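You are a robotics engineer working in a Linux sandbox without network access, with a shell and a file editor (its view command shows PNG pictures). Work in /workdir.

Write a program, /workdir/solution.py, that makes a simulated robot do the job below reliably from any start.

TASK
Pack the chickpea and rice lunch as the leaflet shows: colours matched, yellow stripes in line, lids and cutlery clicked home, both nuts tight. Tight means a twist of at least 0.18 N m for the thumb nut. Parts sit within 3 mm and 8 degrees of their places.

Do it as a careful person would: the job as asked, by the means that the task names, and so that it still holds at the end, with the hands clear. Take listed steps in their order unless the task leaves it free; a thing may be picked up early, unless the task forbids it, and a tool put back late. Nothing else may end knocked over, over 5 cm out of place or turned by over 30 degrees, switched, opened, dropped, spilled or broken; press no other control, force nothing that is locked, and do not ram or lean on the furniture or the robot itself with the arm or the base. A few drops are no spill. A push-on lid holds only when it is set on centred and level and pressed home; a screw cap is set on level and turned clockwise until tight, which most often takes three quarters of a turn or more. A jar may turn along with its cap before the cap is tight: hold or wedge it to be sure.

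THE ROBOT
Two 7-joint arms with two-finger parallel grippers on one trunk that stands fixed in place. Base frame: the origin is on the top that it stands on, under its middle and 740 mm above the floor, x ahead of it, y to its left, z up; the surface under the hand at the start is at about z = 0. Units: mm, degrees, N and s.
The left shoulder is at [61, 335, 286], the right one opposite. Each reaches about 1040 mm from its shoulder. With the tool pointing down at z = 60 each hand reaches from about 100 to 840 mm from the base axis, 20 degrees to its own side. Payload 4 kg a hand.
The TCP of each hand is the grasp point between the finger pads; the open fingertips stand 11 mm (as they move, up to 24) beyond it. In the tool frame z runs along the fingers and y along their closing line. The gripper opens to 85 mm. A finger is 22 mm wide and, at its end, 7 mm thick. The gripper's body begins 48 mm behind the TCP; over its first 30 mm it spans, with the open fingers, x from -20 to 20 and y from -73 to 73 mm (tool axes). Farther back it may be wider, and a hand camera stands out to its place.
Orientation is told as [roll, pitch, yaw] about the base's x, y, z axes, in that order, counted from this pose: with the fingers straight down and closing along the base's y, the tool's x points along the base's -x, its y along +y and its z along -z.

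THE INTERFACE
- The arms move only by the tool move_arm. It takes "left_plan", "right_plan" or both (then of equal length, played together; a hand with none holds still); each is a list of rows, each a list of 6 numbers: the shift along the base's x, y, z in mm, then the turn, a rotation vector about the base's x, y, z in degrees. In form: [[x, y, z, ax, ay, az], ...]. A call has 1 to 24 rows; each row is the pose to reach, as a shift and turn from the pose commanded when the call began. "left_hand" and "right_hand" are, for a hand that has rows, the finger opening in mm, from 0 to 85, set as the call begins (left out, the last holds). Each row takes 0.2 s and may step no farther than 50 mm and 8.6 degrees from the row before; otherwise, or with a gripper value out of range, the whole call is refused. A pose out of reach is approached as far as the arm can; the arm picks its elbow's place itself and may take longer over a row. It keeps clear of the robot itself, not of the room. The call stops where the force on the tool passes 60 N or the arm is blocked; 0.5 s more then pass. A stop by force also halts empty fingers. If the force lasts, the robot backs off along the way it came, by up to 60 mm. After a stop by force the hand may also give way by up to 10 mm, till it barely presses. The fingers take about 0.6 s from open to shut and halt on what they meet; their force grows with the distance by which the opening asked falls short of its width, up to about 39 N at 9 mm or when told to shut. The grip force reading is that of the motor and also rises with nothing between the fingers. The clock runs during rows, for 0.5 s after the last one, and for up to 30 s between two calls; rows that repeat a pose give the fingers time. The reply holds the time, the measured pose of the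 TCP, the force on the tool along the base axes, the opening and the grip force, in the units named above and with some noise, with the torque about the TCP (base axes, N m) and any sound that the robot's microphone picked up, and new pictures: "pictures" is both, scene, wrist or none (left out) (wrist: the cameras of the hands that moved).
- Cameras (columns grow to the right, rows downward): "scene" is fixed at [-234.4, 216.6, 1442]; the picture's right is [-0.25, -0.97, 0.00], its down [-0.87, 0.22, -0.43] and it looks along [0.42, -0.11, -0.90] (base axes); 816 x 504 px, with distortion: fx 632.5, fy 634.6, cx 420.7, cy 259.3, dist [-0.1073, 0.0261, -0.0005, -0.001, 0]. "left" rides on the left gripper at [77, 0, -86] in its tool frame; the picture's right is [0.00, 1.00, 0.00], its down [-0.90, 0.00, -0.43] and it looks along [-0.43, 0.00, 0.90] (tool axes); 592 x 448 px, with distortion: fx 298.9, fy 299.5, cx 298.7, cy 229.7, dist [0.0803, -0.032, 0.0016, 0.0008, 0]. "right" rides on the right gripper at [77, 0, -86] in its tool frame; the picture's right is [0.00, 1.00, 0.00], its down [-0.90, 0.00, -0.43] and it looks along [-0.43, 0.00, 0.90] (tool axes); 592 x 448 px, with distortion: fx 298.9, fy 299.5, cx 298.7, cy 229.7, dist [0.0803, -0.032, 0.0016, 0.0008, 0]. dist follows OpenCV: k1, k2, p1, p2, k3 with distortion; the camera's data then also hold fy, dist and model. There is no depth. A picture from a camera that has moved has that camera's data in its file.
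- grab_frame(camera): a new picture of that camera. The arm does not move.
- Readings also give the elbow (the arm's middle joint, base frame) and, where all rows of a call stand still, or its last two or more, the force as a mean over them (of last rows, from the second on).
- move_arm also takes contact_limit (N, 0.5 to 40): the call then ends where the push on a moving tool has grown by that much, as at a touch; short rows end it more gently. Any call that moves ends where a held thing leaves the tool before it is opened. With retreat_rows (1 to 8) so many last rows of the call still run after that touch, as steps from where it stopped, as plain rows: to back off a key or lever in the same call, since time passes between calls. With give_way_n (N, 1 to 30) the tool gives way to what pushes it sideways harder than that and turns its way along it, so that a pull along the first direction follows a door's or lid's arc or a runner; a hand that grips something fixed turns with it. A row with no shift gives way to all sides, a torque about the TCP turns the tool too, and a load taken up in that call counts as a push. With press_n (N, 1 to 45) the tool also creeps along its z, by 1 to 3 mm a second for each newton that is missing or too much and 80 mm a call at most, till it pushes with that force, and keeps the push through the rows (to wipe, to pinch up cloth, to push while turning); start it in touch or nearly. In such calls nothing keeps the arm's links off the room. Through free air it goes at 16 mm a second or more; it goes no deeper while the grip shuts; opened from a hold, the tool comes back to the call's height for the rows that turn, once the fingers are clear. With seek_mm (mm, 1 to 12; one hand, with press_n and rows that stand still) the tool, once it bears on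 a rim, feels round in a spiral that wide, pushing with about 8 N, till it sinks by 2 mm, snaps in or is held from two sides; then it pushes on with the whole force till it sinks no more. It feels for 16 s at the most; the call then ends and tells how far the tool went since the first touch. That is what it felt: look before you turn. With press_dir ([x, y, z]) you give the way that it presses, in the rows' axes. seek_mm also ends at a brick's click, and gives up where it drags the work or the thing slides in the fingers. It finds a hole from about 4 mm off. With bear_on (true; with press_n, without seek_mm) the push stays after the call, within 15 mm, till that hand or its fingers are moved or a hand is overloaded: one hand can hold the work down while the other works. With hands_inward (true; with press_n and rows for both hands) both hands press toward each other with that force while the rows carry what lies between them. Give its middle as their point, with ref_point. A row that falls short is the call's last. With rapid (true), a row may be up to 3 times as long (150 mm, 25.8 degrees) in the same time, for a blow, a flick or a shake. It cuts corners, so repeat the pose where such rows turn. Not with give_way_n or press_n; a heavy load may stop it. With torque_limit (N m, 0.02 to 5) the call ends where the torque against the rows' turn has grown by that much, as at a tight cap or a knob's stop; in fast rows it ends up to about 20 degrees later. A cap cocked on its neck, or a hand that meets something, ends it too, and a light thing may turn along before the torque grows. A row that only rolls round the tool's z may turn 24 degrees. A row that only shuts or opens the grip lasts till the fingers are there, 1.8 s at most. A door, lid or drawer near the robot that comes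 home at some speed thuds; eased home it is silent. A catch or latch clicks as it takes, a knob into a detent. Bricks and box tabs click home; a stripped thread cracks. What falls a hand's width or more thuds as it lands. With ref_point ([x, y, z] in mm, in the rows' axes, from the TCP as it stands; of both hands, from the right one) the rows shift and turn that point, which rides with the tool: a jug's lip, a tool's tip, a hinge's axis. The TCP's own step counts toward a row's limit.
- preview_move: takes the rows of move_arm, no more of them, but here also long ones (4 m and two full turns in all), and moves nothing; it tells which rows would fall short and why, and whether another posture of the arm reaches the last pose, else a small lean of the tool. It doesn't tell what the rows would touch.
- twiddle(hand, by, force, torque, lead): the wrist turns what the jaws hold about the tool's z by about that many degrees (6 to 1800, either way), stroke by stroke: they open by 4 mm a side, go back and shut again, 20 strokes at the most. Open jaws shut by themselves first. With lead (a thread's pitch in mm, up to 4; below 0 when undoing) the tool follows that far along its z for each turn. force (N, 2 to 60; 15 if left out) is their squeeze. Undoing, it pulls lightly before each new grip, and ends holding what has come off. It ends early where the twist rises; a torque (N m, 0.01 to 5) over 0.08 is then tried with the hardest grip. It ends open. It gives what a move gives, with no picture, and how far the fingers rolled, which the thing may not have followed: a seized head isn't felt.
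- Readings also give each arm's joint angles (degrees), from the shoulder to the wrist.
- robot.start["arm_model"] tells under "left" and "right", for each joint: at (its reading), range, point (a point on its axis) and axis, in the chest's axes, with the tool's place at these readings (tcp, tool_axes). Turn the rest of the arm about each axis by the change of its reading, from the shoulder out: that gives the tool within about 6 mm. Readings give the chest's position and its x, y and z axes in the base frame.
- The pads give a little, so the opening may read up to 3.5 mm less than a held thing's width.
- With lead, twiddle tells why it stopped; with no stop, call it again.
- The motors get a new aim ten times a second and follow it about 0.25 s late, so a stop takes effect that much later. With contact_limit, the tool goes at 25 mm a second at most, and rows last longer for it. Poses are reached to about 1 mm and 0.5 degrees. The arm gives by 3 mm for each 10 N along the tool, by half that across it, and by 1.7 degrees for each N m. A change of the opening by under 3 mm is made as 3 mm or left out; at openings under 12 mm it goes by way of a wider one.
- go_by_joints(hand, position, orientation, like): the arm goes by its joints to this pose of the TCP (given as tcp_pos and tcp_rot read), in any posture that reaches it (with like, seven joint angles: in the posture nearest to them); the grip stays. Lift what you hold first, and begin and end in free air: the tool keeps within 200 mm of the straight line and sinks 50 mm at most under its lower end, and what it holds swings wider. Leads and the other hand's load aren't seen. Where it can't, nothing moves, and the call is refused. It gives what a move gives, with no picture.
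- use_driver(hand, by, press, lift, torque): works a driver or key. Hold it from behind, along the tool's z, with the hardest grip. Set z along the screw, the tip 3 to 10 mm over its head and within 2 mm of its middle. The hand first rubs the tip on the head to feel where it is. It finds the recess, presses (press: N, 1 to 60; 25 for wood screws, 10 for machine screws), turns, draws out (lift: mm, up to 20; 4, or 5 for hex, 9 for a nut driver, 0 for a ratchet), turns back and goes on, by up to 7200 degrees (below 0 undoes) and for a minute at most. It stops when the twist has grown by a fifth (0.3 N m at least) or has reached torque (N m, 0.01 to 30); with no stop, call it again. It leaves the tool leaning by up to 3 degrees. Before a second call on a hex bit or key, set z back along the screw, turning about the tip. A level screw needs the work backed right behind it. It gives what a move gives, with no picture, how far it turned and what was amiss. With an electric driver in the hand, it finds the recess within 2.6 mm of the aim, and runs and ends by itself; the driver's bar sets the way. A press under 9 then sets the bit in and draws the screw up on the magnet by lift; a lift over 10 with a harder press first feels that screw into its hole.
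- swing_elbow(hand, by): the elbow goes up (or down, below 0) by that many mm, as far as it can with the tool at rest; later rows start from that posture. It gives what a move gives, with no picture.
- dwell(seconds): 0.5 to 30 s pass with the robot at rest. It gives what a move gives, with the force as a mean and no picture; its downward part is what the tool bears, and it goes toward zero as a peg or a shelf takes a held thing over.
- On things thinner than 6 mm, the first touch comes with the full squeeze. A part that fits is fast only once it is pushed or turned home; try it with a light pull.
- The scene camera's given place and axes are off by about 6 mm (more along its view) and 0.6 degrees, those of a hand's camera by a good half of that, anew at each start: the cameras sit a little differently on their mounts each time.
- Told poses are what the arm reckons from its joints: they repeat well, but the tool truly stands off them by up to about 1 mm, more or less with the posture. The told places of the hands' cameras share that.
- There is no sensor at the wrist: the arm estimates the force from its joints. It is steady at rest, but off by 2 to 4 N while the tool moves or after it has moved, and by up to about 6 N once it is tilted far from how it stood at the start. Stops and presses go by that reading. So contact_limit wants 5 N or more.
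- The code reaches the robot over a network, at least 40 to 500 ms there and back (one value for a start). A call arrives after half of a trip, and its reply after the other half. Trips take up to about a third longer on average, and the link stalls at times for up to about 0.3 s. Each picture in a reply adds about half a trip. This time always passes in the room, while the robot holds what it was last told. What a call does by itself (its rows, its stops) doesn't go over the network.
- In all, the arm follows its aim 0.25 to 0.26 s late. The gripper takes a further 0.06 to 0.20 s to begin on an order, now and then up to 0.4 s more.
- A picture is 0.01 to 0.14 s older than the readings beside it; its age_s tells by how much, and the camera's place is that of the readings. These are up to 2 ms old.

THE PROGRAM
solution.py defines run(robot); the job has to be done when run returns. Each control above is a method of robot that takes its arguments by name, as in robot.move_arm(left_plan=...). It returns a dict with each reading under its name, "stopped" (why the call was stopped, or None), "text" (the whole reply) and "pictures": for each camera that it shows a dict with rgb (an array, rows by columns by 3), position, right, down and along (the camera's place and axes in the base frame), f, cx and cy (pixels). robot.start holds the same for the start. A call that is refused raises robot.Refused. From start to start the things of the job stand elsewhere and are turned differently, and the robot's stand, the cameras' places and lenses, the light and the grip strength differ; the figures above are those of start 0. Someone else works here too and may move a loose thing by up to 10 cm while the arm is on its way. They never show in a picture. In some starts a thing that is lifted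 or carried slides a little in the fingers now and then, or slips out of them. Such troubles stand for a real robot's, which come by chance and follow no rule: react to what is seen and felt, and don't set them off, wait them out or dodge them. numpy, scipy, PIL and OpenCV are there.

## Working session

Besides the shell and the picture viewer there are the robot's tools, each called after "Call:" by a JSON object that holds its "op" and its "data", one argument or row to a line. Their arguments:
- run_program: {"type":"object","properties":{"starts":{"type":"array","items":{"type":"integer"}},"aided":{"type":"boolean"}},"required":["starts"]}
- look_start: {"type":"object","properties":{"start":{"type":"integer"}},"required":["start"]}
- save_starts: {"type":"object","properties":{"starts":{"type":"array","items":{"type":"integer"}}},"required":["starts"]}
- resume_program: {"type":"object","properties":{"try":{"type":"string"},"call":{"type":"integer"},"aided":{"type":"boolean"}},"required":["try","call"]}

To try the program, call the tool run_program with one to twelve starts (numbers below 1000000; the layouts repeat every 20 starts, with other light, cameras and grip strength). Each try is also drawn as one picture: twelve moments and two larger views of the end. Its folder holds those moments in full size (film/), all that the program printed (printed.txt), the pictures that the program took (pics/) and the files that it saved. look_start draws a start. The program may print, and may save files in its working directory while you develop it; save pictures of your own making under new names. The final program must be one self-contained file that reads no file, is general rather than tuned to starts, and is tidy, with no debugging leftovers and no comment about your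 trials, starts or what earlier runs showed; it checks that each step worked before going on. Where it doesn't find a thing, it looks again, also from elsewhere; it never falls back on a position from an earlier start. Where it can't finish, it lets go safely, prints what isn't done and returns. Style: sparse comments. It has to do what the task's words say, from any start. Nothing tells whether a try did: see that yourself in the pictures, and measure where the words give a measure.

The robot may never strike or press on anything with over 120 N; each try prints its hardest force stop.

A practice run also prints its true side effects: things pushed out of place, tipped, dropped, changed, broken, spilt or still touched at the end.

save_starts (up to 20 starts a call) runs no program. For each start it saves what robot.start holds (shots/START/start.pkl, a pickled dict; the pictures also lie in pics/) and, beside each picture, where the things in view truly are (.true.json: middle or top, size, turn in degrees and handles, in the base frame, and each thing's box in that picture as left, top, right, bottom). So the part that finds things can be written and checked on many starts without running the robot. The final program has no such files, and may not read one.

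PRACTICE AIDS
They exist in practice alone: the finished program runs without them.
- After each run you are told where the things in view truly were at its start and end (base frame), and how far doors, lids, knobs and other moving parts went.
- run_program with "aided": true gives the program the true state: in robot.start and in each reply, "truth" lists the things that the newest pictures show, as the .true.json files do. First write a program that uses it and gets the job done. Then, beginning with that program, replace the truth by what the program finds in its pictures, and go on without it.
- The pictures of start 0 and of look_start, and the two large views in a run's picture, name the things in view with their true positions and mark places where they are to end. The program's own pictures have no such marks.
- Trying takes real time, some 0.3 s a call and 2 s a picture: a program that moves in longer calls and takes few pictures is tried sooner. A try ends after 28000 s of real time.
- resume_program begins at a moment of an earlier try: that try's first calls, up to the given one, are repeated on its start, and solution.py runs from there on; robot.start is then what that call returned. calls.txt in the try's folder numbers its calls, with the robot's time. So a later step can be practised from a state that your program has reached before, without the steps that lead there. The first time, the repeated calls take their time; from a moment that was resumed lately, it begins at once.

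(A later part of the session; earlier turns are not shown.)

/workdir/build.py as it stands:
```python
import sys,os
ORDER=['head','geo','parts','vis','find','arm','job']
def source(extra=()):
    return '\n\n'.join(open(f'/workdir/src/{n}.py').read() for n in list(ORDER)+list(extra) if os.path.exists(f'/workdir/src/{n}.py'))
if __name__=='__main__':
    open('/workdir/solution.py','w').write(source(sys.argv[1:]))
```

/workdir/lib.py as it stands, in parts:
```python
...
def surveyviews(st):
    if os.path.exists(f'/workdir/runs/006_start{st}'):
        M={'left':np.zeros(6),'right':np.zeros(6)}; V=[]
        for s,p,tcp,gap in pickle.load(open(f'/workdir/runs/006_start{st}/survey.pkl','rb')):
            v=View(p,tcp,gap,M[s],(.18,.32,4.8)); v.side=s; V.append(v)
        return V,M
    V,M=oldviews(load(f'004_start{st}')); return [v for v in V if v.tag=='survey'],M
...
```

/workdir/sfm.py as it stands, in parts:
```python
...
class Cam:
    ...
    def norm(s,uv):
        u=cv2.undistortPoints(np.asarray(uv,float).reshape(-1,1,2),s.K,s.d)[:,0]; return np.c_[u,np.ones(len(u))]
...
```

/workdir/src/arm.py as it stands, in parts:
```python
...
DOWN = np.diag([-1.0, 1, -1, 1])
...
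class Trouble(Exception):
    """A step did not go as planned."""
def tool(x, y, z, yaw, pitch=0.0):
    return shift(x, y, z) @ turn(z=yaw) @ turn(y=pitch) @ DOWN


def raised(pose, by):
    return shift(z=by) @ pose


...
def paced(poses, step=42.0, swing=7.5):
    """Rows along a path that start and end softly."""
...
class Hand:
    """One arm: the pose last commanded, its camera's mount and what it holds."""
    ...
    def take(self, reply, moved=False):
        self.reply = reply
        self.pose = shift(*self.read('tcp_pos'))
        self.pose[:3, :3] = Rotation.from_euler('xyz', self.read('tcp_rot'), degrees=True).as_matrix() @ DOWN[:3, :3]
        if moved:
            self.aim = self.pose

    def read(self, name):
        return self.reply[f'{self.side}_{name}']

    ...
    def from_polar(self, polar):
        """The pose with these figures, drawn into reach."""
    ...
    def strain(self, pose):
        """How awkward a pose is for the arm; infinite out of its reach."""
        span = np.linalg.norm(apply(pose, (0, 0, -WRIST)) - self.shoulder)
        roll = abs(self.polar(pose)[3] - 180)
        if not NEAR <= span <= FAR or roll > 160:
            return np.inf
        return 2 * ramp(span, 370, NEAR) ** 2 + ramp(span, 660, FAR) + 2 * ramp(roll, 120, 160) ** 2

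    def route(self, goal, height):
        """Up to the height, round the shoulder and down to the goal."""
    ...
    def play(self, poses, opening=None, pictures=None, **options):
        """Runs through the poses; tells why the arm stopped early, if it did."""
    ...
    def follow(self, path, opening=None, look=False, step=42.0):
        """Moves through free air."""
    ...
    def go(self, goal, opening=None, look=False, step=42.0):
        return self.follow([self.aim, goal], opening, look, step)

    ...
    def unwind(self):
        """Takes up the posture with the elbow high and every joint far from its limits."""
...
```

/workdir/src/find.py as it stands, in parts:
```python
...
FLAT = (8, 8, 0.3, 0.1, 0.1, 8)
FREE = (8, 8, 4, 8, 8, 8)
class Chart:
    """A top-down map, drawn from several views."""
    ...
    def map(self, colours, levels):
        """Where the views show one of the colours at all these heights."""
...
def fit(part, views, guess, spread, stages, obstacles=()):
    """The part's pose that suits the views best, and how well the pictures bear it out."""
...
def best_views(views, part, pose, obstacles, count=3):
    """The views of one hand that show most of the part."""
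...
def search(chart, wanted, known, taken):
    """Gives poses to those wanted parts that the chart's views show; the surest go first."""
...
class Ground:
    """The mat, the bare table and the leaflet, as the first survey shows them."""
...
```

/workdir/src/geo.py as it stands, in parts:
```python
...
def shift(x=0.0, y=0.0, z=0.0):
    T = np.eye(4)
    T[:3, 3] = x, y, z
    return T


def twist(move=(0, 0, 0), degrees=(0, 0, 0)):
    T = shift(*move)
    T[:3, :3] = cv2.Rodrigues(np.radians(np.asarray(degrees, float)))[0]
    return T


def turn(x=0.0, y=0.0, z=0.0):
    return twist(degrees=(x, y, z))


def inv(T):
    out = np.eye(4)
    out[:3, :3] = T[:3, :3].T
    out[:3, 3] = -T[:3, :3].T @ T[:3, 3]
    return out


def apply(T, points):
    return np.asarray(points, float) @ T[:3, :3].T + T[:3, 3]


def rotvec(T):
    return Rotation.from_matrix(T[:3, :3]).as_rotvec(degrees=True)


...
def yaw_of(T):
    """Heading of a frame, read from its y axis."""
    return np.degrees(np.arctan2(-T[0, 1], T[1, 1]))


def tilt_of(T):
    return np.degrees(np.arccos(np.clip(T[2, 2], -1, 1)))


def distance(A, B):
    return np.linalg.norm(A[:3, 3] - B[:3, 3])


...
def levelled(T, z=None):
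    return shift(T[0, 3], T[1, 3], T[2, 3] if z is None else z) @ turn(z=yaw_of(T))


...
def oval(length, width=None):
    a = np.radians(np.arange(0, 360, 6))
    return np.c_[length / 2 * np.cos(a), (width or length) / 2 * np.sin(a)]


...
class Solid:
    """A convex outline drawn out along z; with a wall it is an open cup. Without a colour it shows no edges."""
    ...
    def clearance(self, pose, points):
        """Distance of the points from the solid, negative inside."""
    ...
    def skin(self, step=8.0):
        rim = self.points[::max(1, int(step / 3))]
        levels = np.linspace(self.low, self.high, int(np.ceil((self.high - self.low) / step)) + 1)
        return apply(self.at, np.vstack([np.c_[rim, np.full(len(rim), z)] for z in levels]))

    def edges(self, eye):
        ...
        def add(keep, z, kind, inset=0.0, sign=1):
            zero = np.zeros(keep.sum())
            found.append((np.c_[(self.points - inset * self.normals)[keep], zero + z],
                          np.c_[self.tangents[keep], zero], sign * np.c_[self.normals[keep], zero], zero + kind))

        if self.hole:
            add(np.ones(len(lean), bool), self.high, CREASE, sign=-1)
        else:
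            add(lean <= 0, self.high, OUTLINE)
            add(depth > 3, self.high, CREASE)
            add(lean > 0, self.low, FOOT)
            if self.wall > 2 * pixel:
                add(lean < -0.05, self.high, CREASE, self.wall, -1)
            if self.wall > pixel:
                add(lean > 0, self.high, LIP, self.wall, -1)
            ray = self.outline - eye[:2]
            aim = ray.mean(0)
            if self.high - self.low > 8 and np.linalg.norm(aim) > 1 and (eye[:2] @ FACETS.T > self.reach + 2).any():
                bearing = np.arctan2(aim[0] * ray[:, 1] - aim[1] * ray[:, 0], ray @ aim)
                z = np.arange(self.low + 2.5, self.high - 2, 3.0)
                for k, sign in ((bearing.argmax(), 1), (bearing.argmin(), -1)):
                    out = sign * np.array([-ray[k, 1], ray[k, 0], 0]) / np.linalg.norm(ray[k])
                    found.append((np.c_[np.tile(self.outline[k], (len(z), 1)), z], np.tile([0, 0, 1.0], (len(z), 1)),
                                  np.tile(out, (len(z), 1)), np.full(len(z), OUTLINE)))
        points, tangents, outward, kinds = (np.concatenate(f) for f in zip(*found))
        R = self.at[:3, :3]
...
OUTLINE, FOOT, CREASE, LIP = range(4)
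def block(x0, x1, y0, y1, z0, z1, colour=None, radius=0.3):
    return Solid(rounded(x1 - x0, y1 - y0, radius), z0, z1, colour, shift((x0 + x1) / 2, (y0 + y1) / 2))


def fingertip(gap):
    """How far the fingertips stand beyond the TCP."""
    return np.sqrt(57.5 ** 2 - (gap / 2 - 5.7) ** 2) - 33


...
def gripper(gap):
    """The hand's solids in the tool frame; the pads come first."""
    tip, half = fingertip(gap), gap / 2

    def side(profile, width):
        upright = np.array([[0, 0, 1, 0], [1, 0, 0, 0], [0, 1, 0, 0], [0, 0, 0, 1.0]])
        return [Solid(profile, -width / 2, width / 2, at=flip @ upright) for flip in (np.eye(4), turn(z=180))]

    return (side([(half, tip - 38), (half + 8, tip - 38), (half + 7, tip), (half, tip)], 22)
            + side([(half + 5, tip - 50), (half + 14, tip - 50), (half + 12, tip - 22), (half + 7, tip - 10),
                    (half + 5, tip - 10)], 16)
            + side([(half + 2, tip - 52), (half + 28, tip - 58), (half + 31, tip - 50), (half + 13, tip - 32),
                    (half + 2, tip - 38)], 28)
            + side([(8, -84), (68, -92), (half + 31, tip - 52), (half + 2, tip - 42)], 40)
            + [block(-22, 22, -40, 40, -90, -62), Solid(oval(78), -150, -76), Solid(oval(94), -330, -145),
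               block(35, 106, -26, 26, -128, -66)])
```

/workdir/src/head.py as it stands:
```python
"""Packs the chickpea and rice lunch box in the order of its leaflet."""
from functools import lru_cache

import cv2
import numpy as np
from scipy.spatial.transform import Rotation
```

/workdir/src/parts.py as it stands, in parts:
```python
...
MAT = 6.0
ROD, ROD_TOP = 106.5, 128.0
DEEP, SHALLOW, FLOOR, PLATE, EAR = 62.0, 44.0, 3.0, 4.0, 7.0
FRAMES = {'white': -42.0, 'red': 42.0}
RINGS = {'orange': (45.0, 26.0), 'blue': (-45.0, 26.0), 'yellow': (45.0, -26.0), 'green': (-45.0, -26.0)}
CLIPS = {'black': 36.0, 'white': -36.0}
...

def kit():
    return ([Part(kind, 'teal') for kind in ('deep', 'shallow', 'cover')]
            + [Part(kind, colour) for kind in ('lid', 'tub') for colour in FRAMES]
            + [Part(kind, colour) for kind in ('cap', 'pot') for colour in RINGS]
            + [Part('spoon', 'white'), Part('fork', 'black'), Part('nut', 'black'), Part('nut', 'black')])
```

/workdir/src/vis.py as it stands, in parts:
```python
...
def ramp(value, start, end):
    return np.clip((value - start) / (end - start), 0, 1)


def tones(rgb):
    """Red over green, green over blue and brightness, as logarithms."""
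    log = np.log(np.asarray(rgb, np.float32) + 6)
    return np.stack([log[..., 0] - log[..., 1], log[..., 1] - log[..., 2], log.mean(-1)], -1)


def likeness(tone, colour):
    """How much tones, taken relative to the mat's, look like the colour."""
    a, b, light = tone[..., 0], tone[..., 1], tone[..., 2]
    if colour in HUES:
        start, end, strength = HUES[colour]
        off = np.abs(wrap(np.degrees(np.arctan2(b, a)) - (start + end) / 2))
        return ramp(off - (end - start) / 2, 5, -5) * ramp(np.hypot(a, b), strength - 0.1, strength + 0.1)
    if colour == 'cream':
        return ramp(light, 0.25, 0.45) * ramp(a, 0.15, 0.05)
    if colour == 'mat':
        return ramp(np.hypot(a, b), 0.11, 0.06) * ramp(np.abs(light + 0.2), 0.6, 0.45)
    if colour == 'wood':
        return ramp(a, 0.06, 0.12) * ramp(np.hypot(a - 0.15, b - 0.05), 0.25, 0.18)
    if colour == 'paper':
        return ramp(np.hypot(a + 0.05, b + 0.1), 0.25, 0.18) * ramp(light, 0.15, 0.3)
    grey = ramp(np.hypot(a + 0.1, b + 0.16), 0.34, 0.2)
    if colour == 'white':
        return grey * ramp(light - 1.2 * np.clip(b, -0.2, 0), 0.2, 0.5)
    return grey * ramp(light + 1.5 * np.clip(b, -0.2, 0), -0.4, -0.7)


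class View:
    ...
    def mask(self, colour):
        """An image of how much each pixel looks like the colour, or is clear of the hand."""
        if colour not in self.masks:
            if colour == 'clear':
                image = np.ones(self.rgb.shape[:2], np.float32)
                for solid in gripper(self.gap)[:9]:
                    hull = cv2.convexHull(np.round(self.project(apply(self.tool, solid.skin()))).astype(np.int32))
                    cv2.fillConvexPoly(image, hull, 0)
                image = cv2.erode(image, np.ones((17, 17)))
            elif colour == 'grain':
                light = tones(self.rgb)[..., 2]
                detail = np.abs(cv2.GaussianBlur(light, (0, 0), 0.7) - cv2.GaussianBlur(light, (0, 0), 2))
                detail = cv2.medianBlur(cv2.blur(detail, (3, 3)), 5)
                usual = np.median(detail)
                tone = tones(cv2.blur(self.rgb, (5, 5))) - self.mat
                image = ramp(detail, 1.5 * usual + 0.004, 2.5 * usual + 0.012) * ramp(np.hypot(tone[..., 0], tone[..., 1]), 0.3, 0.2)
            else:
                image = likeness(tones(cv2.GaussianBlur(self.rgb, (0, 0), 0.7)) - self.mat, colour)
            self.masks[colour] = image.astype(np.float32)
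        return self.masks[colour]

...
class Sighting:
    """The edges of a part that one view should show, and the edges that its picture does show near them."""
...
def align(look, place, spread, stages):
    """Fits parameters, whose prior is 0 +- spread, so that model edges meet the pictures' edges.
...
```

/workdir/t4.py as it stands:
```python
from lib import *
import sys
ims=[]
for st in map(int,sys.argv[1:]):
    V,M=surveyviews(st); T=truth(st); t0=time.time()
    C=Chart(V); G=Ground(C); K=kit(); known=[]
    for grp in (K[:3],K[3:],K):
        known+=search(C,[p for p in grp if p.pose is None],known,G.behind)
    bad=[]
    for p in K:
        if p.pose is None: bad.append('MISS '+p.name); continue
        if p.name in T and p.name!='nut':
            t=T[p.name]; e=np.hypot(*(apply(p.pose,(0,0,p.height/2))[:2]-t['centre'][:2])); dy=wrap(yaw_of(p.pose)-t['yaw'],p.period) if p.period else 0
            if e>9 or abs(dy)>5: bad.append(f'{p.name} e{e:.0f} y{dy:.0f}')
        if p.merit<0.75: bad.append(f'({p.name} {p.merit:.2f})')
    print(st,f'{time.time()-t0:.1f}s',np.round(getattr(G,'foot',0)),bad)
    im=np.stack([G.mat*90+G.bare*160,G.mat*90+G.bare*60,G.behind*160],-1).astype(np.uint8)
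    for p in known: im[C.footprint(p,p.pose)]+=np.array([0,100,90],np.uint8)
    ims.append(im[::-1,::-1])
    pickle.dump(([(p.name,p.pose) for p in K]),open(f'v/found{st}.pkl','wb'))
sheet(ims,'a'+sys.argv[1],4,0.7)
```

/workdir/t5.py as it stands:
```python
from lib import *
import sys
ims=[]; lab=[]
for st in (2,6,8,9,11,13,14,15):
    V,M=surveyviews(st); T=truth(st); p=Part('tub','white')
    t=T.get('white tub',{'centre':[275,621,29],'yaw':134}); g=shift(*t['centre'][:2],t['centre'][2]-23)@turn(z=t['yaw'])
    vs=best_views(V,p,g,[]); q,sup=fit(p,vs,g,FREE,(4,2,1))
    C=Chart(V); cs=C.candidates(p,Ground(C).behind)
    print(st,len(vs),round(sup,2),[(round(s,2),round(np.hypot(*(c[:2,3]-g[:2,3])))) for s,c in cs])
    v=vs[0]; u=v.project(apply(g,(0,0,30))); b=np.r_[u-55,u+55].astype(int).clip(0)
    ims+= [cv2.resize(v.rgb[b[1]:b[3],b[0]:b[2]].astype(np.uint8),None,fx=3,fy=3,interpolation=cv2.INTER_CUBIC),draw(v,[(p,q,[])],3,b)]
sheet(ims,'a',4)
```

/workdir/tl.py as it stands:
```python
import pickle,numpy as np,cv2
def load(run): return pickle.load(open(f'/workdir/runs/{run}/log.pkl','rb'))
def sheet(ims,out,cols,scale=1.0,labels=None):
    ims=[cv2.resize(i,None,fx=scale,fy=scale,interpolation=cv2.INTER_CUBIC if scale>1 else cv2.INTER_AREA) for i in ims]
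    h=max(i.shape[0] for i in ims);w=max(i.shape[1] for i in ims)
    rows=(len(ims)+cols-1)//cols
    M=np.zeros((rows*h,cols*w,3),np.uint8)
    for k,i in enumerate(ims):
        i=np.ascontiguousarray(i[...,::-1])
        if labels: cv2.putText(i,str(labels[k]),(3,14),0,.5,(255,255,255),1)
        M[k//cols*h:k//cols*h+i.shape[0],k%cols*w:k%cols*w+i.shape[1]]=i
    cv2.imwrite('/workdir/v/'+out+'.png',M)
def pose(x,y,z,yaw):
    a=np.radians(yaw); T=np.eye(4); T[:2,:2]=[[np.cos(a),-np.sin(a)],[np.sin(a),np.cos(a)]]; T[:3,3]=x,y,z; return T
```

```bash
cd /workdir; python3 - <<'EOF'
s=open('src/vis.py').read()
a=s.index("                light = tones(self.rgb)[..., 2]"); b=s.index("            else:\n                image = likeness")
s=s[:a]+'''                tone = tones(self.rgb) - self.mat
                down, across = np.gradient(cv2.GaussianBlur(tone[..., 2], (0, 0), 1))
                a, b, c = (cv2.GaussianBlur(k, (0, 0), 2.5) for k in (down * down, down * across, across * across))
                speckle = np.sqrt(np.maximum((a + c) / 2 - np.hypot((a - c) / 2, b), 0))
                off = np.linalg.norm((cv2.blur(tone, (5, 5)) - (0.04, 0.07, -0.05)) * (1, 1, 0.4), axis=-1)
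                image = ramp(speckle - np.median(speckle), 0.006, 0.016) * ramp(off, 0.2, 0.12)
'''+s[b:]
s=s.replace("return grey * ramp(light - 1.2 * np.clip(b, -0.2, 0), 0.2, 0.5)","return grey * ramp(light - 2.5 * np.clip(b, -0.15, 0.1), 0.15, 0.55)")
open('src/vis.py','w').write(s)
s=open('src/geo.py').read()
a=s.index("            add(depth > 3, self.high, CREASE)"); b=s.index("            ray = self.outline - eye[:2]")
s=s[:a]+'''            add(lean > 0, self.low, FOOT)
            if not self.wall or self.wall > 2 * pixel:
                add(depth > 3, self.high, CREASE)
            if self.wall > 2 * pixel:
                add(lean < -0.05, self.high, CREASE, self.wall, -1)
            if self.wall:
                add((lean > 0) & (depth + self.wall / pixel > 1.5), self.high, LIP, self.wall, -1)
'''+s[b:]
open('src/geo.py','w').write(s)
EOF
python3 t5.py; python3 t4.py 0 1 2 3 4 5 6 7 8 9 > /tmp/a.txt & python3 t4.py 10 11 12 13 14 15 16 17 18 19; wait; cat /tmp/a.txt
```

```text
2 3 0.78 [(np.float32(0.67), 7), (np.float32(0.3), 42), (np.float32(0.28), 46)]
6 3 0.67 [(np.float32(0.65), 11), (np.float32(0.23), 35), (np.float32(0.18), 50), (np.float32(0.15), 55)]
8 3 0.63 [(np.float32(0.68), 7), (np.float32(0.32), 39), (np.float32(0.26), 50)]
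9 3 0.82 [(np.float32(0.7), 4), (np.float32(0.35), 47), (np.float32(0.25), 42)]
11 3 0.69 [(np.float32(0.67), 10), (np.float32(0.33), 36), (np.float32(0.26), 52)]
13 3 0.72 [(np.float32(0.71), 6), (np.float32(0.35), 45), (np.float32(0.28), 43)]
14 3 0.55 [(np.float32(0.63), 7), (np.float32(0.3), 40), (np.float32(0.25), 48)]
15 3 0.84 [(np.float32(0.67), 7), (np.float32(0.3), 39), (np.float32(0.26), 49)]
10 10.1s [ 568.  194. -226.] []
11 9.3s [ 516.   96. -334.] ['(yellow pot 0.74)']
12 9.4s [ 572.  154. -272.] ['(nut 0.74)']
13 9.5s [ 566.  148. -272.] []
14 9.5s [ 570.  158. -276.] ['(white tub 0.75)']
15 9.3s [ 568.   44. -378.] ['(blue pot 0.74)']
16 9.2s [ 566.   94. -332.] []
17 9.8s [ 566.  184. -244.] ['(blue pot 0.69)']
18 9.6s [ 566.  156. -272.] ['(blue pot 0.72)']
19 9.7s [ 562.   98. -330.] ['(yellow pot 0.73)']
0 10.0s [ 568.   50. -378.] ['(yellow pot 0.71)']
1 9.5s [ 564.  154. -268.] []
2 9.5s [ 564.  152. -272.] ['(yellow pot 0.74)']
3 9.3s [ 568.  152. -276.] []
4 9.6s [ 558.  150. -276.] []
5 9.5s [ 568.  154. -272.] []
6 9.9s [ 512.  218. -216.] ['(blue pot 0.74)']
7 9.6s [ 568.  156. -274.] []
8 9.1s [ 570.  190. -240.] ['(blue pot 0.74)']
9 9.9s [ 564.  156. -270.] ['(blue pot 0.73)']
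```

```bash
cd /workdir
cat > src/plan.py <<'EOF'
# ---------------------------------------------------------------- grips and free room

# kind: width between the pads, height of the fingertips, spots (x, y), headings of the hand
GRIPS = {'tub': (52.0, 27.0, [(0, y) for y in (0, 12, -12, 24, -24)], (90, -90)),
         'lid': (57.3, 2.0, [(0, y) for y in (0, 15, -15, 30, -30)], (90, -90)),
         'shallow': (2.4, 20.0, [(x, y) for x in (0, 20, -20) for y in (56.8, -56.8)], (0, 180)),
         'cover': (13.0, 20.0, [(0, 0)], (0, 180)),
         'pot': (38.0, 12.0, [(0, 0)], range(0, 360, 15)),
         'cap': (42.6, 2.0, [(0, 0)], range(0, 360, 15)),
         'nut': (26.5, 3.0, [(0, 0)], range(0, 360, 15)),
         'fork': (13.4, 1.8, [(-23, 0)], (0, 180)),
         'spoon': (14.0, 1.8, [(-23, 0)], (0, 180))}


def grips(part):
    """Poses of the tool in the part's frame, each with its cost and its lean."""
    width, height, spots, headings = GRIPS[part.kind]
    for pitch in (0, 10, -10, 20, -20, 30, -30, 40, -40):
        lift = 11 * np.sin(np.radians(abs(pitch))) * (height < 10)
        for x, y in spots:
            off = np.hypot(x - spots[0][0], abs(y) - abs(spots[0][1]))
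            for yaw in headings:
                yield (abs(pitch) / 10 + off / 20, abs(pitch),
                       tool(x, y, height + lift, yaw, pitch) @ shift(z=-fingertip(width)))


@lru_cache(None)
def hand_skin(gap):
    return np.vstack([solid.skin(12) for solid in gripper(gap)])


class Scene:
    """Where everything is thought to be."""

    def __init__(self):
        self.parts = kit()
        self.deep, self.shallow, self.cover = self.parts[:3]
        self.ground = None
        self.packed = [self.deep]

    def named(self, name):
        return next(p for p in self.parts if p.name == name and p not in self.packed)

    def standing(self, but=None):
        return [p for p in self.parts if p.pose is not None and p is not but]

    def obstacles(self, but=None, near=None, reach=200.0):
        return [(s, p.pose) for p in self.standing(but) if near is None or distance(p.pose, near) < reach + p.radius
                for s in p.solids if s.radius > 12]

    def room(self, pose, gap, but=None):
        """The hand's least distance from the things and the leaflet."""
        least = 50.0
        points = [apply(p.pose, p.skin) for p in self.standing(but) if distance(p.pose, pose) < 260 + p.radius]
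        if points:
            points = apply(inv(pose), np.vstack(points))
            for solid in gripper(round(gap)):
                near = points[np.linalg.norm(points - solid.middle, axis=1) < solid.radius + least]
                least = min(least, solid.clearance(np.eye(4), near).min(initial=least))
        for solid, at in self.ground.leaflet if self.ground else ():
            least = min(least, solid.clearance(at, apply(pose, hand_skin(round(gap)))).min())
        return least

    def headroom(self, pose, gap):
        """The hand's height over the mat or the table."""
        points = apply(pose, hand_skin(round(gap)))
        return (points[:, 2] - self.ground.level(points)).min()

    def passes(self, hand, pose, margin):
        """Whether the hand and its load keep this far above the things and off the leaflet."""
        points = apply(pose, hand_skin(round(hand.opening if hand.load is None else GRIPS[hand.load.kind][0]))[::3])
        if hand.load:
            points = np.vstack([points, apply(pose @ hand.hold, hand.load.skin[::3])])
        for part in self.standing(hand.load):
            low = points[points[:, 2] < part.pose[2, 3] + part.skin[:, 2].max() + margin]
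            local = apply(inv(part.pose), low)[:, :2]
            if (np.abs(local) < np.abs(part.skin[:, :2]).max(0) + margin).all(1).any():
                return False
        return all(s.clearance(at, points).min() > margin for s, at in (self.ground.leaflet if self.ground else ()))
EOF
sed -i "s/ORDER=\['head','geo','parts','vis','find','arm','job'\]/ORDER=['head','geo','parts','vis','find','arm','plan','job']/" build.py
cat > src/job.py <<'EOF'
# ---------------------------------------------------------------- the job

SURVEY = {'left': [(330, 580), (540, 450), (300, 350), (300, 120), (540, 200)],
          'right': [(300, -260), (540, -180), (520, 50), (300, -40)]}


def note(*words):
    pass


class Packer(Scene):
    def __init__(self, robot):
        super().__init__()
        self.robot = robot
        self.hands = [Hand(robot, 'left'), Hand(robot, 'right')]
        self.busy = None

    # ---- getting about

    def use(self, hand):
        if self.busy not in (None, hand):
            self.travel(self.busy, self.busy.park)
        self.busy = hand

    def travel(self, hand, goal, opening=None, look=False):
        """Goes to the goal over everything that stands in the way."""
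        self.use(hand)
        lowest = max(hand.aim[2, 3], goal[2, 3]) if self.ground else 330
        for height in np.r_[np.arange(lowest, 340, 20), max(lowest, 340)]:
            path = hand.route(goal, height)
            if all(self.passes(hand, p, 18) for p in path if p[2, 3] > height - 0.01):
                break
        view = hand.follow(path, opening, look)
        return view

    def viewpoint(self, hand, point, yaw, height, back=0.0):
        """A pose within reach and clear of things from which the camera sees the point."""
        polar = hand.polar(tool(point[0], point[1], point[2] + height, yaw) @ shift(x=-back))
        polar[3] = np.clip(polar[3], 25, 335)
        while not self.passes(hand, hand.from_polar(polar), 20) and polar[2] < 340:
            polar[2] += 15
        return hand.from_polar(polar)

    # ---- looking

    def survey(self):
        views = []
        for hand in self.hands:
            views += [self.travel(hand, tool(x, y, 330, 90 * hand.sign), look=True) for x, y in SURVEY[hand.side]]
        return views

    def take_stock(self):
        for hand in self.hands[::-1]:
            hand.unwind()
            hand.follow(hand.route(hand.park, 340))
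        views = self.survey()
        chart = Chart(views)
        self.ground = Ground(chart)
        for group in (self.parts[:3], self.parts[3:], self.parts):
            search(chart, [p for p in group if p.pose is None], self.standing(), self.ground.behind)
        self.calibrate(self.hands[1], self.cover)
        self.calibrate(self.hands[0], self.deep)
        for part in self.standing():
            obstacles = self.obstacles(part, part.pose)
            part.pose = fit(part, best_views(views, part, part.pose, obstacles), part.pose,
                            FLAT if part.colour == 'teal' else FREE, (3, 1.5), obstacles)[0]

    def calibrate(self, hand, part):
        """Finds how the camera truly sits on the hand, from views of a part all round."""
        bearing = hand.polar(part.pose @ DOWN)[1]
        views = [self.travel(hand, self.viewpoint(hand, part.pose[:3, 3], bearing + roll, height), look=True)
                 for roll, height in ((320, 190), (230, 130), (140, 190), (50, 130))]
        guess, obstacles = part.pose, self.obstacles(part, part.pose)

        def pose(x):
            hand.mount[:] = x[6:]
            return guess @ twist(x[:3], x[3:6])

        x, support, _ = align(lambda x: [Sighting(v, part, pose(x), obstacles) for v in views],
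                              lambda x: [inv(inv(pose(x)) @ v.pose) for v in views],
                              (8, 8, 0.1, 0.05, 0.05, 3, 4, 4, 4, 0.5, 0.5, 0.5), (8, 5, 3, 1.5, 1, 1))
        part.pose = pose(x)
        note('mount', hand.side, x, support, part.pose)

    def measure(self, part, views, obstacles):
        """The pose of a loose part: flat on the mat or the table if that suits the views, else leaning."""
        free, support = fit(part, views, part.pose, FREE, (6, 3, 1.5, 1), obstacles)
        level = MAT if free[2, 3] > MAT / 2 else 0
        flat, flat_support = fit(part, views, levelled(free, level), FLAT, (2, 1), obstacles)
        note('measure', part.name, free, support, flat, flat_support)
        return (flat, flat_support) if flat_support > support - 0.04 and tilt_of(free) < 4 else (free, support)

    def measure_box(self, views, hand, stages=(4, 2, 1)):
        """Fits everything that is packed so far as one body."""
        loose = [(s, p.pose) for p in self.standing() if p not in self.packed and distance(p.pose, self.deep.pose) < 250
                 for s in p.solids[:1]]
        if hand.load:
            loose += [(s, views[0].tool @ hand.hold) for s in hand.load.solids]
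        box = Assembly(self.packed)
        pose, support = fit(box, views, self.deep.pose, (3, 3, 0.3, 0.1, 0.1, 2), stages, loose)
        note('box', pose, inv(self.deep.pose) @ pose, support)
        if support > 0.2:
            change = pose @ inv(self.deep.pose)
            for part in self.packed:
                part.pose = change @ part.pose
        return support

    def measure_load(self, hand, view):
        """Finds how the load lies in the fingers."""
        part = hand.load
        centre = shift(z=fingertip(GRIPS[part.kind][0]) - 8)
        camera, guess = inv(view.pose) @ view.tool, hand.hold

        def hold(x):
            return centre @ twist(x[:3], x[3:]) @ inv(centre) @ guess

        x, support, count = align(lambda x: [Sighting(view, part, view.tool @ hold(x))], lambda x: [camera @ hold(x)],
                                  (3, 1, 1, 0.5, 3, 1.5), (8, 4, 2, 1, 1))
        note('load', part.name, x, support, count)
        hand.hold = hold(x)
        return support

    # ---- choosing a grip

    def seats(self, part, seat):
        steps = {0: range(0, 360, 15), 180: (0, 180), 360: (0,)}[part.period]
        return [seat @ turn(z=step) for step in steps]

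    def crowding(self, part, pose, opening, floor=True):
        """The cost of having the hand there; infinite where it would touch."""
        least = min(self.room(raised(pose, up), opening, part) for up in (0, 25, 50))
        if least < 1.5 or (floor and self.headroom(pose, GRIPS[part.kind][0]) < 0.8):
            return np.inf
        return 2 * ramp(least, 9, 1.5)

    def plans(self, part, seat, hands, lean):
        """The cheapest hand, grip and seat with which the part can be both taken and set down."""
        width = GRIPS[part.kind][0]
        offers = []
        for hand in hands:
            for cost, pitch, grip in grips(part):
                if pitch <= lean:
                    cost += hand.strain(part.pose @ grip) + 0.5 * (hand.strain(raised(part.pose @ grip, 60)) == np.inf)
                    if cost < np.inf:
                        offers.append((cost, hand, grip))
        best, settings = (np.inf, None, None, None), {}
        for cost, hand, grip in sorted(offers, key=lambda offer: offer[0]):
            if cost >= best[0]:
                break
            cost += self.crowding(part, part.pose @ grip, width + 12)
            for place in self.seats(part, seat) if cost < best[0] else ():
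                pose = place @ grip
                key = (hand.side, *np.round(pose[:3].ravel(), 2))
                if key not in settings:
                    settings[key] = hand.strain(pose) + 0.5 * hand.strain(raised(pose, 90))
                    if settings[key] < np.inf:
                        settings[key] += self.crowding(part, pose, width + 6)
                if cost + settings[key] < best[0]:
                    best = (cost + settings[key], hand, grip, place)
        return best

    # ---- handling

    def inspect(self, hand, part, grip):
        """Measures the part from two near views on the way down to it."""
        pose = part.pose @ grip
        views = [self.travel(hand, self.viewpoint(hand, part.pose[:3, 3], yaw_of(pose), 140, 40), 85, look=True)]
        obstacles = self.obstacles(part, part.pose)
        part.pose, support = fit(part, views, part.pose, (8, 8, 1, 1, 1, 8), (8, 4, 2), obstacles)
        views.append(self.travel(hand, self.viewpoint(hand, part.pose[:3, 3], yaw_of(pose), 85, -15), look=True))
        part.pose, support = self.measure(part, views, obstacles)
        return support

    def pick(self, hand, part, grip):
        width = GRIPS[part.kind][0]
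        pose = part.pose @ grip
        self.travel(hand, raised(pose, 45), width + 14)
        stopped = hand.play(paced([hand.aim, pose], 6), contact_limit=8)
        if stopped:
            raise Trouble(f'the fingers met something over the {part.name}')
        hand.play([hand.aim] * 2, 0)
        note('grip', part.name, hand.read('finger_gap'), hand.read('grip_force'), hand.read('force'))
        if abs(hand.read('finger_gap') - width + 1) > 4:
            raise Trouble(f'the grip missed the {part.name}')
        hand.load, hand.hold, part.pose = part, inv(hand.pose) @ part.pose, None
        self.measure_load(hand, hand.go(raised(pose, 40), look=True, step=20))
EOF
python3 - <<'EOF'
s=open('/workdir/src/parts.py').read()
s=s.replace('''def kit():''','''class Assembly:
    """Parts that stand together, in the frame of the first."""

    def __init__(self, parts):
        self.colour, self.looks, self.height = parts[0].colour, parts[0].looks, parts[0].height
        self.solids = []
        for part in parts:
            frames = {id(s.at): inv(parts[0].pose) @ part.pose @ s.at for s in part.solids}
            for solid in part.solids:
                self.solids.append(copy.copy(solid))
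                self.solids[-1].at = frames[id(solid.at)]
                self.solids[-1].middle = apply(inv(parts[0].pose) @ part.pose, solid.middle)


def kit():''')
open('/workdir/src/parts.py','w').write(s)
s=open('/workdir/src/head.py').read()
s=s.replace("from functools","import copy\nfrom functools")
open('/workdir/src/head.py','w').write(s)
EOF
cat > src/x_log.py <<'EOF'
import pickle, re, traceback
_LOG = open('log.txt', 'w'); _VIEWS = []
def _f(w):
    if isinstance(w, np.ndarray) and w.shape == (4, 4):
        r = rotvec(w @ DOWN if w[2, 2] < 0 else w)
        return '[%.1f %.1f %.1f y%.1f t%.1f]' % (*w[:3, 3], yaw_of(w), min(tilt_of(w), 180 - tilt_of(w)))
    if isinstance(w, np.ndarray): return '(' + ' '.join('%.2f' % v for v in w.ravel()) + ')'
    if isinstance(w, (float, np.floating)): return '%.2f' % w
    return str(w)
def note(*words):
    print(' '.join(_f(w) for w in words), file=_LOG, flush=True)
class Spy:
    def __init__(s, robot): s.r = robot; s.start = robot.start; s.Refused = robot.Refused; s.n = 0; s.calls = open('replies.txt', 'w')
    def __getattr__(s, name):
        f = getattr(s.r, name)
        def call(**k):
            s.n += 1; r = f(**k)
            o = {a: b for a, b in k.items() if not a.endswith('_plan')}
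            print(s.n, name, o, '=>', r.get('text'), file=s.calls, flush=True)
            m = re.findall(r'(?im)^.*(?:sound|heard|click|thud|crack).*$', r.get('text', ''))
            if r.get('stopped') or m: note('  call', s.n, name, r.get('stopped'), [x[-120:] for x in m])
            s.last = r
            return r
        return call
_view = Hand.view
def _logged_view(self):
    v = _view(self)
    ok, jpg = cv2.imencode('.png', self.reply['pictures'][self.side]['rgb'])
    pic = dict(self.reply['pictures'][self.side], rgb=jpg)
    _VIEWS.append(dict(side=self.side, pic=pic, tcp=self.pose[:3, 3].copy(), gap=self.read('finger_gap'), mount=self.mount.copy(), mat=v.mat, call=self.robot.n,
                       load=self.load and self.load.name, hold=self.hold, parts=[(p.name, p.pose, p in _JOB[0].packed) for p in _JOB[0].parts] if _JOB else None))
    note('  view', len(_VIEWS) - 1, 'call', self.robot.n, self.side, self.pose, self.pose[:3, 3] - self.aim[:3, 3], [round(j) for j in self.read('joint angles')])
    return v
Hand.view = _logged_view
_JOB = []
def _finish():
    pickle.dump(_VIEWS, open('views.pkl', 'wb'))
EOF
cat > src/x_mech.py <<'EOF'
def seat_of(J, part):
    if part.kind == 'tub': return J.deep.pose @ shift(FRAMES[part.colour], 0, FLOOR), 7
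    if part.kind == 'lid': return [p for p in J.packed if p.name == part.colour + ' tub'][0].pose @ shift(z=36), 10
    if part.kind == 'shallow': return J.deep.pose @ shift(z=DEEP), ROD_TOP - DEEP
    if part.kind == 'pot': return J.shallow.pose @ shift(*RINGS[part.colour], FLOOR), 6
    if part.kind == 'cap': return [p for p in J.packed if p.name == part.colour + ' pot'][0].pose @ shift(z=20), 10
    if part.kind == 'cover': return J.deep.pose @ shift(z=DEEP + SHALLOW), ROD_TOP - DEEP - SHALLOW
    if part.kind == 'nut': return J.deep.pose @ shift(ROD * (1 if sum(p.kind == 'nut' for p in J.packed) else -1), 0, ROD_TOP), 0
    return J.cover.pose @ shift(0, CLIPS[part.colour], PLATE), 8
def state(hand, tag, seat):
    note('   ', tag, inv(seat) @ hand.pose @ hand.hold, 'F', hand.read('force'), 'M', hand.read('moment'), 'gap', hand.read('finger_gap'), 'aim', hand.aim[:3, 3] - hand.pose[:3, 3])
def do(J, name):
    part = J.named(name); seat, entry = seat_of(J, part); width = GRIPS[part.kind][0]
    cost, hand, grip, place = J.plans(part, seat, J.hands, 40)
    note('=====', name, cost, hand.side, grip)
    J.inspect(hand, part, grip)
    cost, hand, grip, place = J.plans(part, seat, [hand], 40)
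    rel = inv(seat) @ place
    J.pick(hand, part, grip)
    over = max(entry + 8, 66 if part.kind == 'tub' else 0)
    v = J.travel(hand, raised(place, over) @ inv(hand.hold), look=True)
    for k in range(2):
        J.measure_load(hand, v); J.measure_box([v], hand)
        place = seat_of(J, part)[0] @ rel
        state(hand, 'hover', place)
        v = hand.go(raised(place, entry + 4) @ inv(hand.hold), look=True, step=20)
    J.measure_load(hand, v); J.measure_box([v], hand)
    place = seat_of(J, part)[0] @ rel
    state(hand, 'hover', place)
    hand.go(raised(place, entry + 3) @ inv(hand.hold))
    for z in np.r_[np.arange(entry + 1, max(entry - 10, 0), -1.5), np.arange(max(entry - 10, 0), 0, -10), 0, -1.5, -3]:
        hand.play(paced([hand.aim, raised(place, z) @ inv(hand.hold)], 4) + [raised(place, z) @ inv(hand.hold)] * 2)
        state(hand, 'z%.1f' % z, place)
        if hand.read('force')[2] > 10: break
    if part.kind in ('lid', 'cap', 'fork', 'spoon'):
        for f in (12, 20, 30):
            hand.play([hand.aim] * 6, press_n=f); state(hand, 'press%d' % f, place); hand.aim = hand.pose
    if part.kind == 'nut':
        for k in range(3):
            hand.take(J.robot.twiddle(hand=hand.side, by=1800, force=15, torque=0.25, lead=1.0), moved=True); note(hand.reply['text'][:400]); state(hand, 'twiddled', place)
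    v = hand.play([hand.aim] * 2, width + 7, pictures='wrist'); hand.view()
    part.pose = hand.pose @ hand.hold; hand.load = None; J.packed.append(part)
    hand.go(raised(hand.aim, 60), step=20)
    views = [J.travel(hand, J.viewpoint(hand, part.pose[:3, 3], yaw_of(hand.aim), h, b), 85, look=True) for h, b in ((110, -15), (140, 40))]
    J.packed.pop(); obs = J.obstacles(part, part.pose)
    p, part.pose = part.pose, None
    J.measure_box(views, hand); place = seat_of(J, part)[0] @ rel
    part.pose, sup = fit(part, views, place, (2, 2, 2, 2, 2, 2), (3, 1.5, 1), obs); J.packed.append(part)
    note('RESULT', name, inv(place) @ part.pose, sup)
    part.pose = place @ levelled(inv(place) @ part.pose, 0)
def run(robot):
    J = Packer(Spy(robot)); _JOB.append(J)
    try:
        J.take_stock()
        for name in ['white tub', 'red tub', 'white lid', 'red lid', 'shallow'] + [f'{c} {k}' for k in ('pot', 'cap') for c in RINGS] + ['cover', 'nut', 'nut', 'fork', 'spoon']:
            do(J, name)
    except Exception:
        note(traceback.format_exc())
    _finish()
EOF
python3 build.py x_log x_mech; cat > t7.py <<'EOF'
from lib import *
exec(open('src/x_mech.py').read())
import sys
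class R: 
    start=pickle.load(open('shots/0/start.pkl','rb'))
for st in map(int,sys.argv[1:]):
    V,M=surveyviews(st); J=Packer(R); J.ground=Ground(Chart(V)); t0=time.time()
    for p,(n,pose) in zip(J.parts,pickle.load(open(f'v/found{st}.pkl','rb'))): p.pose=pose if tilt_of(pose)>5 else levelled(pose,MAT if pose[2,3]>1 else 0)
    out=[]
    for name in ['white tub', 'red tub', 'white lid', 'red lid', 'shallow'] + [f'{c} {k}' for k in ('pot', 'cap') for c in RINGS] + ['cover', 'nut', 'nut', 'fork', 'spoon']:
        part=J.named(name); seat,e=seat_of(J,part)
        cost,hand,grip,place=J.plans(part,seat,J.hands,40)
        if cost>1.5: out.append(f"{name}:{cost:.1f}"+(f"{hand.side[0]}{180-tilt_of(grip):.0f}" if hand else f"{np.round(part.pose[:2,3])}"))
        part.pose=seat; J.packed.append(part)
    print(st,f'{time.time()-t0:.0f}s',' '.join(out))
EOF
python3 t7.py 0 1 2 3 4 5 6 7 8 9 > /tmp/a.txt & python3 t7.py 10 11 12 13 14 15 16 17 18 19; wait; cat /tmp/a.txt
```

```text
10 5s white tub:3.6l10 red tub:8.2l20 white lid:3.3r0 red lid:3.0l0 fork:1.8r0 spoon:inf[218. 196.]
11 4s white tub:3.5l10 red tub:4.8l20 white lid:2.4r0 red lid:2.9r0 orange cap:1.9l10 spoon:inf[133. 200.]
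12 7s white tub:3.2l10 red tub:3.2r10 white lid:3.5l0 red lid:3.6r10 blue pot:2.1l10 yellow cap:1.9l10 nut:2.1r20 fork:2.2r10 spoon:2.2r0
13 6s white tub:3.2l10 red tub:4.6l10 white lid:3.4r10 red lid:4.7l20 blue cap:2.3l10 fork:inf[323. 182.] spoon:inf[186.  54.]
14 6s white tub:3.2l10 red tub:4.7l10 white lid:inf[188. 251.] red lid:5.0l10 orange cap:2.1l10 green cap:1.9l10 nut:3.1r30 fork:2.2r10 spoon:2.3r0
15 12s white tub:3.4l10 red tub:3.2r10 white lid:4.9l10 red lid:2.4r0 orange pot:5.7l30 yellow pot:5.6l30 orange cap:inf[ 190. -184.] blue cap:inf[ 270. -161.] yellow cap:inf[ 178. -261.] green cap:inf[195. -77.] nut:inf[ 294. -102.] spoon:2.6l0
16 7s white tub:3.2l10 red tub:3.8r10 white lid:2.4r0 red lid:3.2r0 blue cap:1.6r0 yellow cap:2.9l20 green cap:1.7l0 spoon:2.0l0
17 6s white tub:3.2l10 red tub:4.6l10 white lid:3.1r0 red lid:4.7l20 blue pot:2.3r10 spoon:inf[187. 184.]
18 8s white tub:3.2l10 red tub:4.6l10 white lid:3.0r0 red lid:2.7r0 yellow pot:1.7l0 blue cap:2.1r10 yellow cap:2.1l10 nut:2.0r20 fork:inf[312. 139.] spoon:2.2r0
19 8s white tub:3.2l10 red tub:5.9l20 white lid:inf[303. 192.] red lid:inf[180. 190.] blue pot:3.5l20 yellow cap:inf[ 268. -270.] green cap:inf[ 177. -388.] nut:inf[566. 213.] nut:inf[356. 331.] fork:inf[245. 325.] spoon:2.0r0
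0 8s white tub:3.2l10 red tub:3.7l10 white lid:2.4r0 red lid:2.5r0 orange pot:1.6r0 blue cap:inf[ 283. -392.] yellow cap:2.9l20 nut:inf[183. 233.] spoon:3.0r10
1 9s white tub:3.2l10 red tub:5.4l20 white lid:2.7r0 red lid:4.6l20 blue pot:inf[180. -67.] orange cap:inf[ 338. -243.] blue cap:inf[192.  17.] yellow cap:inf[ 205. -134.] fork:2.2r10 spoon:2.2r0
2 7s white tub:3.2l10 red tub:4.9r20 white lid:5.3r0 red lid:2.4r0 orange pot:2.3l10 blue cap:inf[ 198. -277.] yellow cap:inf[ 336. -252.] green cap:inf[ 178. -201.] fork:2.6l10 spoon:inf[221. 189.]
3 8s white tub:3.3l10 red tub:3.7r10 white lid:2.7r0 red lid:4.6l20 yellow pot:1.7r0 yellow cap:1.9l10 green cap:inf[247.  27.] fork:inf[320. 161.] spoon:2.4l10
4 7s white tub:3.2l10 red tub:4.4l10 white lid:2.6r0 red lid:3.9r0 yellow cap:2.1l10 fork:2.1r10 spoon:2.2r0
5 6s white tub:3.2l10 red tub:4.0l10 white lid:2.8r0 red lid:4.9l10 yellow cap:2.9l20 nut:3.0r30 fork:2.1l0 spoon:inf[186.  21.]
6 7s white tub:3.2l10 red tub:4.8l10 white lid:4.1r0 red lid:6.8l10 blue cap:2.6r10 nut:2.4l0 fork:2.5r10 spoon:2.8r0
7 7s white tub:3.2l10 red tub:3.9l10 white lid:4.2r0 red lid:7.9l30 blue cap:1.9l10 nut:2.1r20 nut:4.0r40 spoon:2.3r0
8 6s white tub:3.2l10 red tub:5.0l10 white lid:inf[175. 207.] red lid:6.6l30 fork:3.8l10 spoon:3.1r10
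9 8s white tub:3.2l10 red tub:3.2r10 white lid:2.6r0 red lid:4.8l30 blue cap:inf[178. -14.] fork:2.1r10 spoon:2.0l10
```

```bash
cd /workdir; python3 - <<'EOF'
s=open('src/geo.py').read()
s=s.replace('''            + side([(8, -84), (68, -92), (half + 31, tip - 52), (half + 2, tip - 42)], 40)
            + [block(-22, 22, -40, 40, -90, -62), Solid(oval(78), -150, -76), Solid(oval(94), -330, -145),
               block(35, 106, -26, 26, -128, -66)])''','''            + side([(8, -84), (68, -92), (half + 31, tip - 52), (half + 2, tip - 42)], 28)
            + side([(7, -84), (20, -90), (half + 14, tip - 47), (half + 2, tip - 40)], 40)
            + [block(-22, 22, -40, 40, -90, -62), Solid(oval(78), -150, -76), Solid(oval(94), -330, -145),
               block(35, 106, -26, 26, -128, -66)])''')
open('src/geo.py','w').write(s)
s=open('src/vis.py').read()
s=s.replace("gripper(self.gap)[:9]","gripper(self.gap)[:-3]")
open('src/vis.py','w').write(s)
s=open('src/plan.py').read()
s=s.replace("(0, 12, -12, 24, -24)","(0, 10, -10, 21, -21)").replace("(0, 15, -15, 30, -30)","(0, 10, -10, 21, -21)")
open('src/plan.py','w').write(s)
s=open('src/job.py').read()
s=s.replace('''    def crowding(self, part, pose, opening, floor=True):''','''    def crowding(self, part, pose, opening):''')
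s=s.replace('''        if least < 1.5 or (floor and self.headroom(pose, GRIPS[part.kind][0]) < 0.8):
            return np.inf
        return 2 * ramp(least, 9, 1.5)''','''        return np.inf if least < 1.5 else 2 * ramp(least, 6, 1.5) + 0.3 * ramp(least, 20, 6)''')
s=s.replace('''            cost += self.crowding(part, part.pose @ grip, width + 12)
''','''            lift = max(0, 1.5 - self.headroom(part.pose @ grip, width))
            grip = raised(grip, lift)
            cost += lift / 3 + self.crowding(part, part.pose @ grip, width + 12)
''')
s=s.replace("key = (hand.side, *np.round(pose[:3].ravel(), 2))","key = (hand.side, *np.round(pose[:3, :3].ravel(), 2), *np.round(pose[:2, 3]))")
open('src/job.py','w').write(s)
EOF
sed -i 's/\[:9\]/[:-3]/' lib.py
python3 build.py x_log x_mech; python3 t7.py 0 1 2 3 4 5 6 7 8 9 > /tmp/a.txt & python3 t7.py 10 11 12 13 14 15 16 17 18 19; wait; cat /tmp/a.txt
```

```text
10 6s white tub:2.1l0 red tub:7.8l20 white lid:3.2r10 red lid:2.8l0 spoon:2.3r10
11 5s white tub:2.7l10 red tub:4.3l10 white lid:2.1r0 red lid:2.6r0 spoon:1.8r0
12 6s white tub:2.1l0 red tub:2.1r0 white lid:2.9l10 red lid:2.9r10 blue pot:1.8l10 nut:2.2r20 fork:1.8r10 spoon:2.5r0
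13 6s white tub:2.1l0 red tub:3.8l10 white lid:2.8r10 red lid:4.1l20 blue cap:1.8l10 fork:2.2r10 spoon:3.2r0
14 6s white tub:2.4l10 red tub:3.5l0 white lid:3.7r10 red lid:4.3l20 orange cap:1.7l10 nut:2.8r20 fork:1.8r10 spoon:2.6r0
15 9s white tub:2.5l0 red tub:2.1r0 white lid:2.4r0 red lid:2.1r0 orange pot:5.0l30 yellow pot:2.7r0 orange cap:2.8l0 blue cap:2.3l0 yellow cap:3.3l0 green cap:2.3l0 nut:1.6l0 spoon:2.9l0
16 6s white tub:2.1l0 red tub:3.1r10 white lid:2.1r0 red lid:2.9r0 yellow cap:2.5l20 spoon:1.6l10
17 6s white tub:2.1l0 red tub:3.3l0 white lid:2.7r10 red lid:4.2l20 blue pot:1.9r10 nut:1.6r10 spoon:2.5r0
18 7s white tub:2.1l0 red tub:3.8l0 white lid:2.8r0 red lid:2.4r0 blue cap:1.7r10 yellow cap:1.8l10 nut:1.7r10 fork:1.9r10 spoon:2.5r0
19 6s white tub:2.3l0 red tub:6.0l20 white lid:3.9r0 red lid:5.4r10 yellow cap:2.3l0 green cap:3.6l10 nut:1.8l0 nut:2.6l10 fork:2.9r0 spoon:1.9r10
0 8s white tub:2.2l0 red tub:2.1l0 white lid:2.1r0 red lid:2.2r0 blue cap:4.0l20 yellow cap:1.9l10 nut:1.5r10 spoon:1.8l10
1 7s white tub:2.1l0 red tub:4.9l10 white lid:2.8r0 red lid:4.2l20 orange cap:2.3l0 blue cap:2.4l0 yellow cap:2.3l0 fork:1.8r10 spoon:2.5r0
2 8s white tub:2.1l0 red tub:5.1r20 white lid:4.4r10 red lid:2.1r0 orange pot:2.0l10 blue cap:2.4l0 yellow cap:2.3l0 green cap:3.2l0 fork:2.2l10 spoon:2.3l10
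3 7s white tub:2.4l0 red tub:3.0r10 white lid:2.6r0 red lid:4.0l20 green cap:2.0l0 fork:2.5r10 spoon:2.1l10
4 5s white tub:2.1l0 red tub:2.8l0 white lid:2.3r0 red lid:3.4r10 yellow cap:1.7l10 fork:1.8r10 spoon:2.4r0
5 6s white tub:2.1l0 red tub:3.3l10 white lid:2.6r0 red lid:4.2l10 yellow cap:2.3l10 nut:3.2r30 fork:1.6l0 spoon:2.5r0
6 7s white tub:2.1l0 red tub:4.0l0 white lid:3.6r10 red lid:6.1l10 blue cap:2.1r10 nut:2.3l0 fork:2.0r10 spoon:3.1r0
7 6s white tub:2.1l0 red tub:3.1l10 white lid:3.1l0 red lid:5.9r30 nut:2.2r20 nut:1.5r0 spoon:2.6r0
8 5s white tub:2.1l0 red tub:3.3l0 white lid:6.2r10 red lid:6.2l30 fork:2.8l10 spoon:3.3r10
9 7s white tub:2.1l0 red tub:2.1r0 white lid:2.4r0 red lid:4.3l20 blue cap:2.4l10 fork:1.8r10 spoon:1.7l10
```

Call:
{"op": "run_program", "data": {
  "starts": [4]
}}

```text
start 4: the program ran to its end; ended at 215 s after 84 calls; force stops 0; side effects: none; picture: runs/007_start4/film.png
truly, at the start (base frame, mm): deep lunch tier middle [464.0, 151.0, 70.0], turned -89.0 degrees; rice tub middle [300.0, 574.0, 29.0], turned 36.0 degrees; chickpea tub middle [351.0, 459.0, 29.0], turned 86.0 degrees; shallow lunch tier middle [497.0, 420.0, 28.0], turned -101.0 degrees; cilantro pot middle [344.0, -186.0, 21.0], turned 10.0 degrees; lemon pot middle [389.0, -39.0, 21.0], turned -71.0 degrees; yogurt pot middle [335.0, -103.0, 21.0], turned 116.0 degrees; chili pot middle [192.0, -18.0, 21.0], turned -4.0 degrees; lunch box cover middle [466.0, -212.0, 24.0], turned -97.0 degrees; rice tub lid middle [187.0, 306.0, 12.0], turned -35.0 degrees; chickpea tub lid middle [327.0, 327.0, 12.0], turned -129.0 degrees; green pot cap middle [182.0, -171.0, 11.0], turned -45.0 degrees; yellow pot cap middle [276.0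, -302.0, 10.0], turned 75.0 degrees; blue pot cap middle [254.0, -86.0, 12.0], turned -89.0 degrees; orange pot cap middle [180.0, 54.0, 11.0], turned 70.0 degrees; lunch spoon middle [213.0, 155.0, 12.0], turned -31.0 degrees
truly, at the end (base frame, mm): deep lunch tier middle [464.0, 151.0, 70.0], turned -89.0 degrees; rice tub middle [463.0, 192.0, 33.0], turned -89.0 degrees; chickpea tub middle [465.0, 109.0, 33.0], turned 91.0 degrees; shallow lunch tier middle [497.0, 420.0, 28.0], turned -101.0 degrees; cilantro pot middle [344.0, -186.0, 21.0], turned 10.0 degrees; lemon pot middle [389.0, -39.0, 21.0], turned -71.0 degrees; yogurt pot middle [335.0, -103.0, 21.0], turned 116.0 degrees; chili pot middle [192.0, -18.0, 21.0], turned -4.0 degrees; lunch box cover middle [466.0, -212.0, 24.0], turned -97.0 degrees; rice tub lid middle [187.0, 306.0, 12.0], turned -35.0 degrees; chickpea tub lid middle [327.0, 327.0, 12.0], turned -129.0 degrees; green pot cap middle [182.0, -171.0, 11.0], turned -45.0 degrees; yellow pot cap middle [276.0, -302.0, 10.0], turned 75.0 degrees; blue pot cap middle [254.0, -86.0, 12.0], turned -89.0 degrees; orange pot cap middle [180.0, 54.0, 11.0], turned 70.0 degrees; lunch spoon middle [213.0, 155.0, 12.0], turned -31.0 degrees
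```

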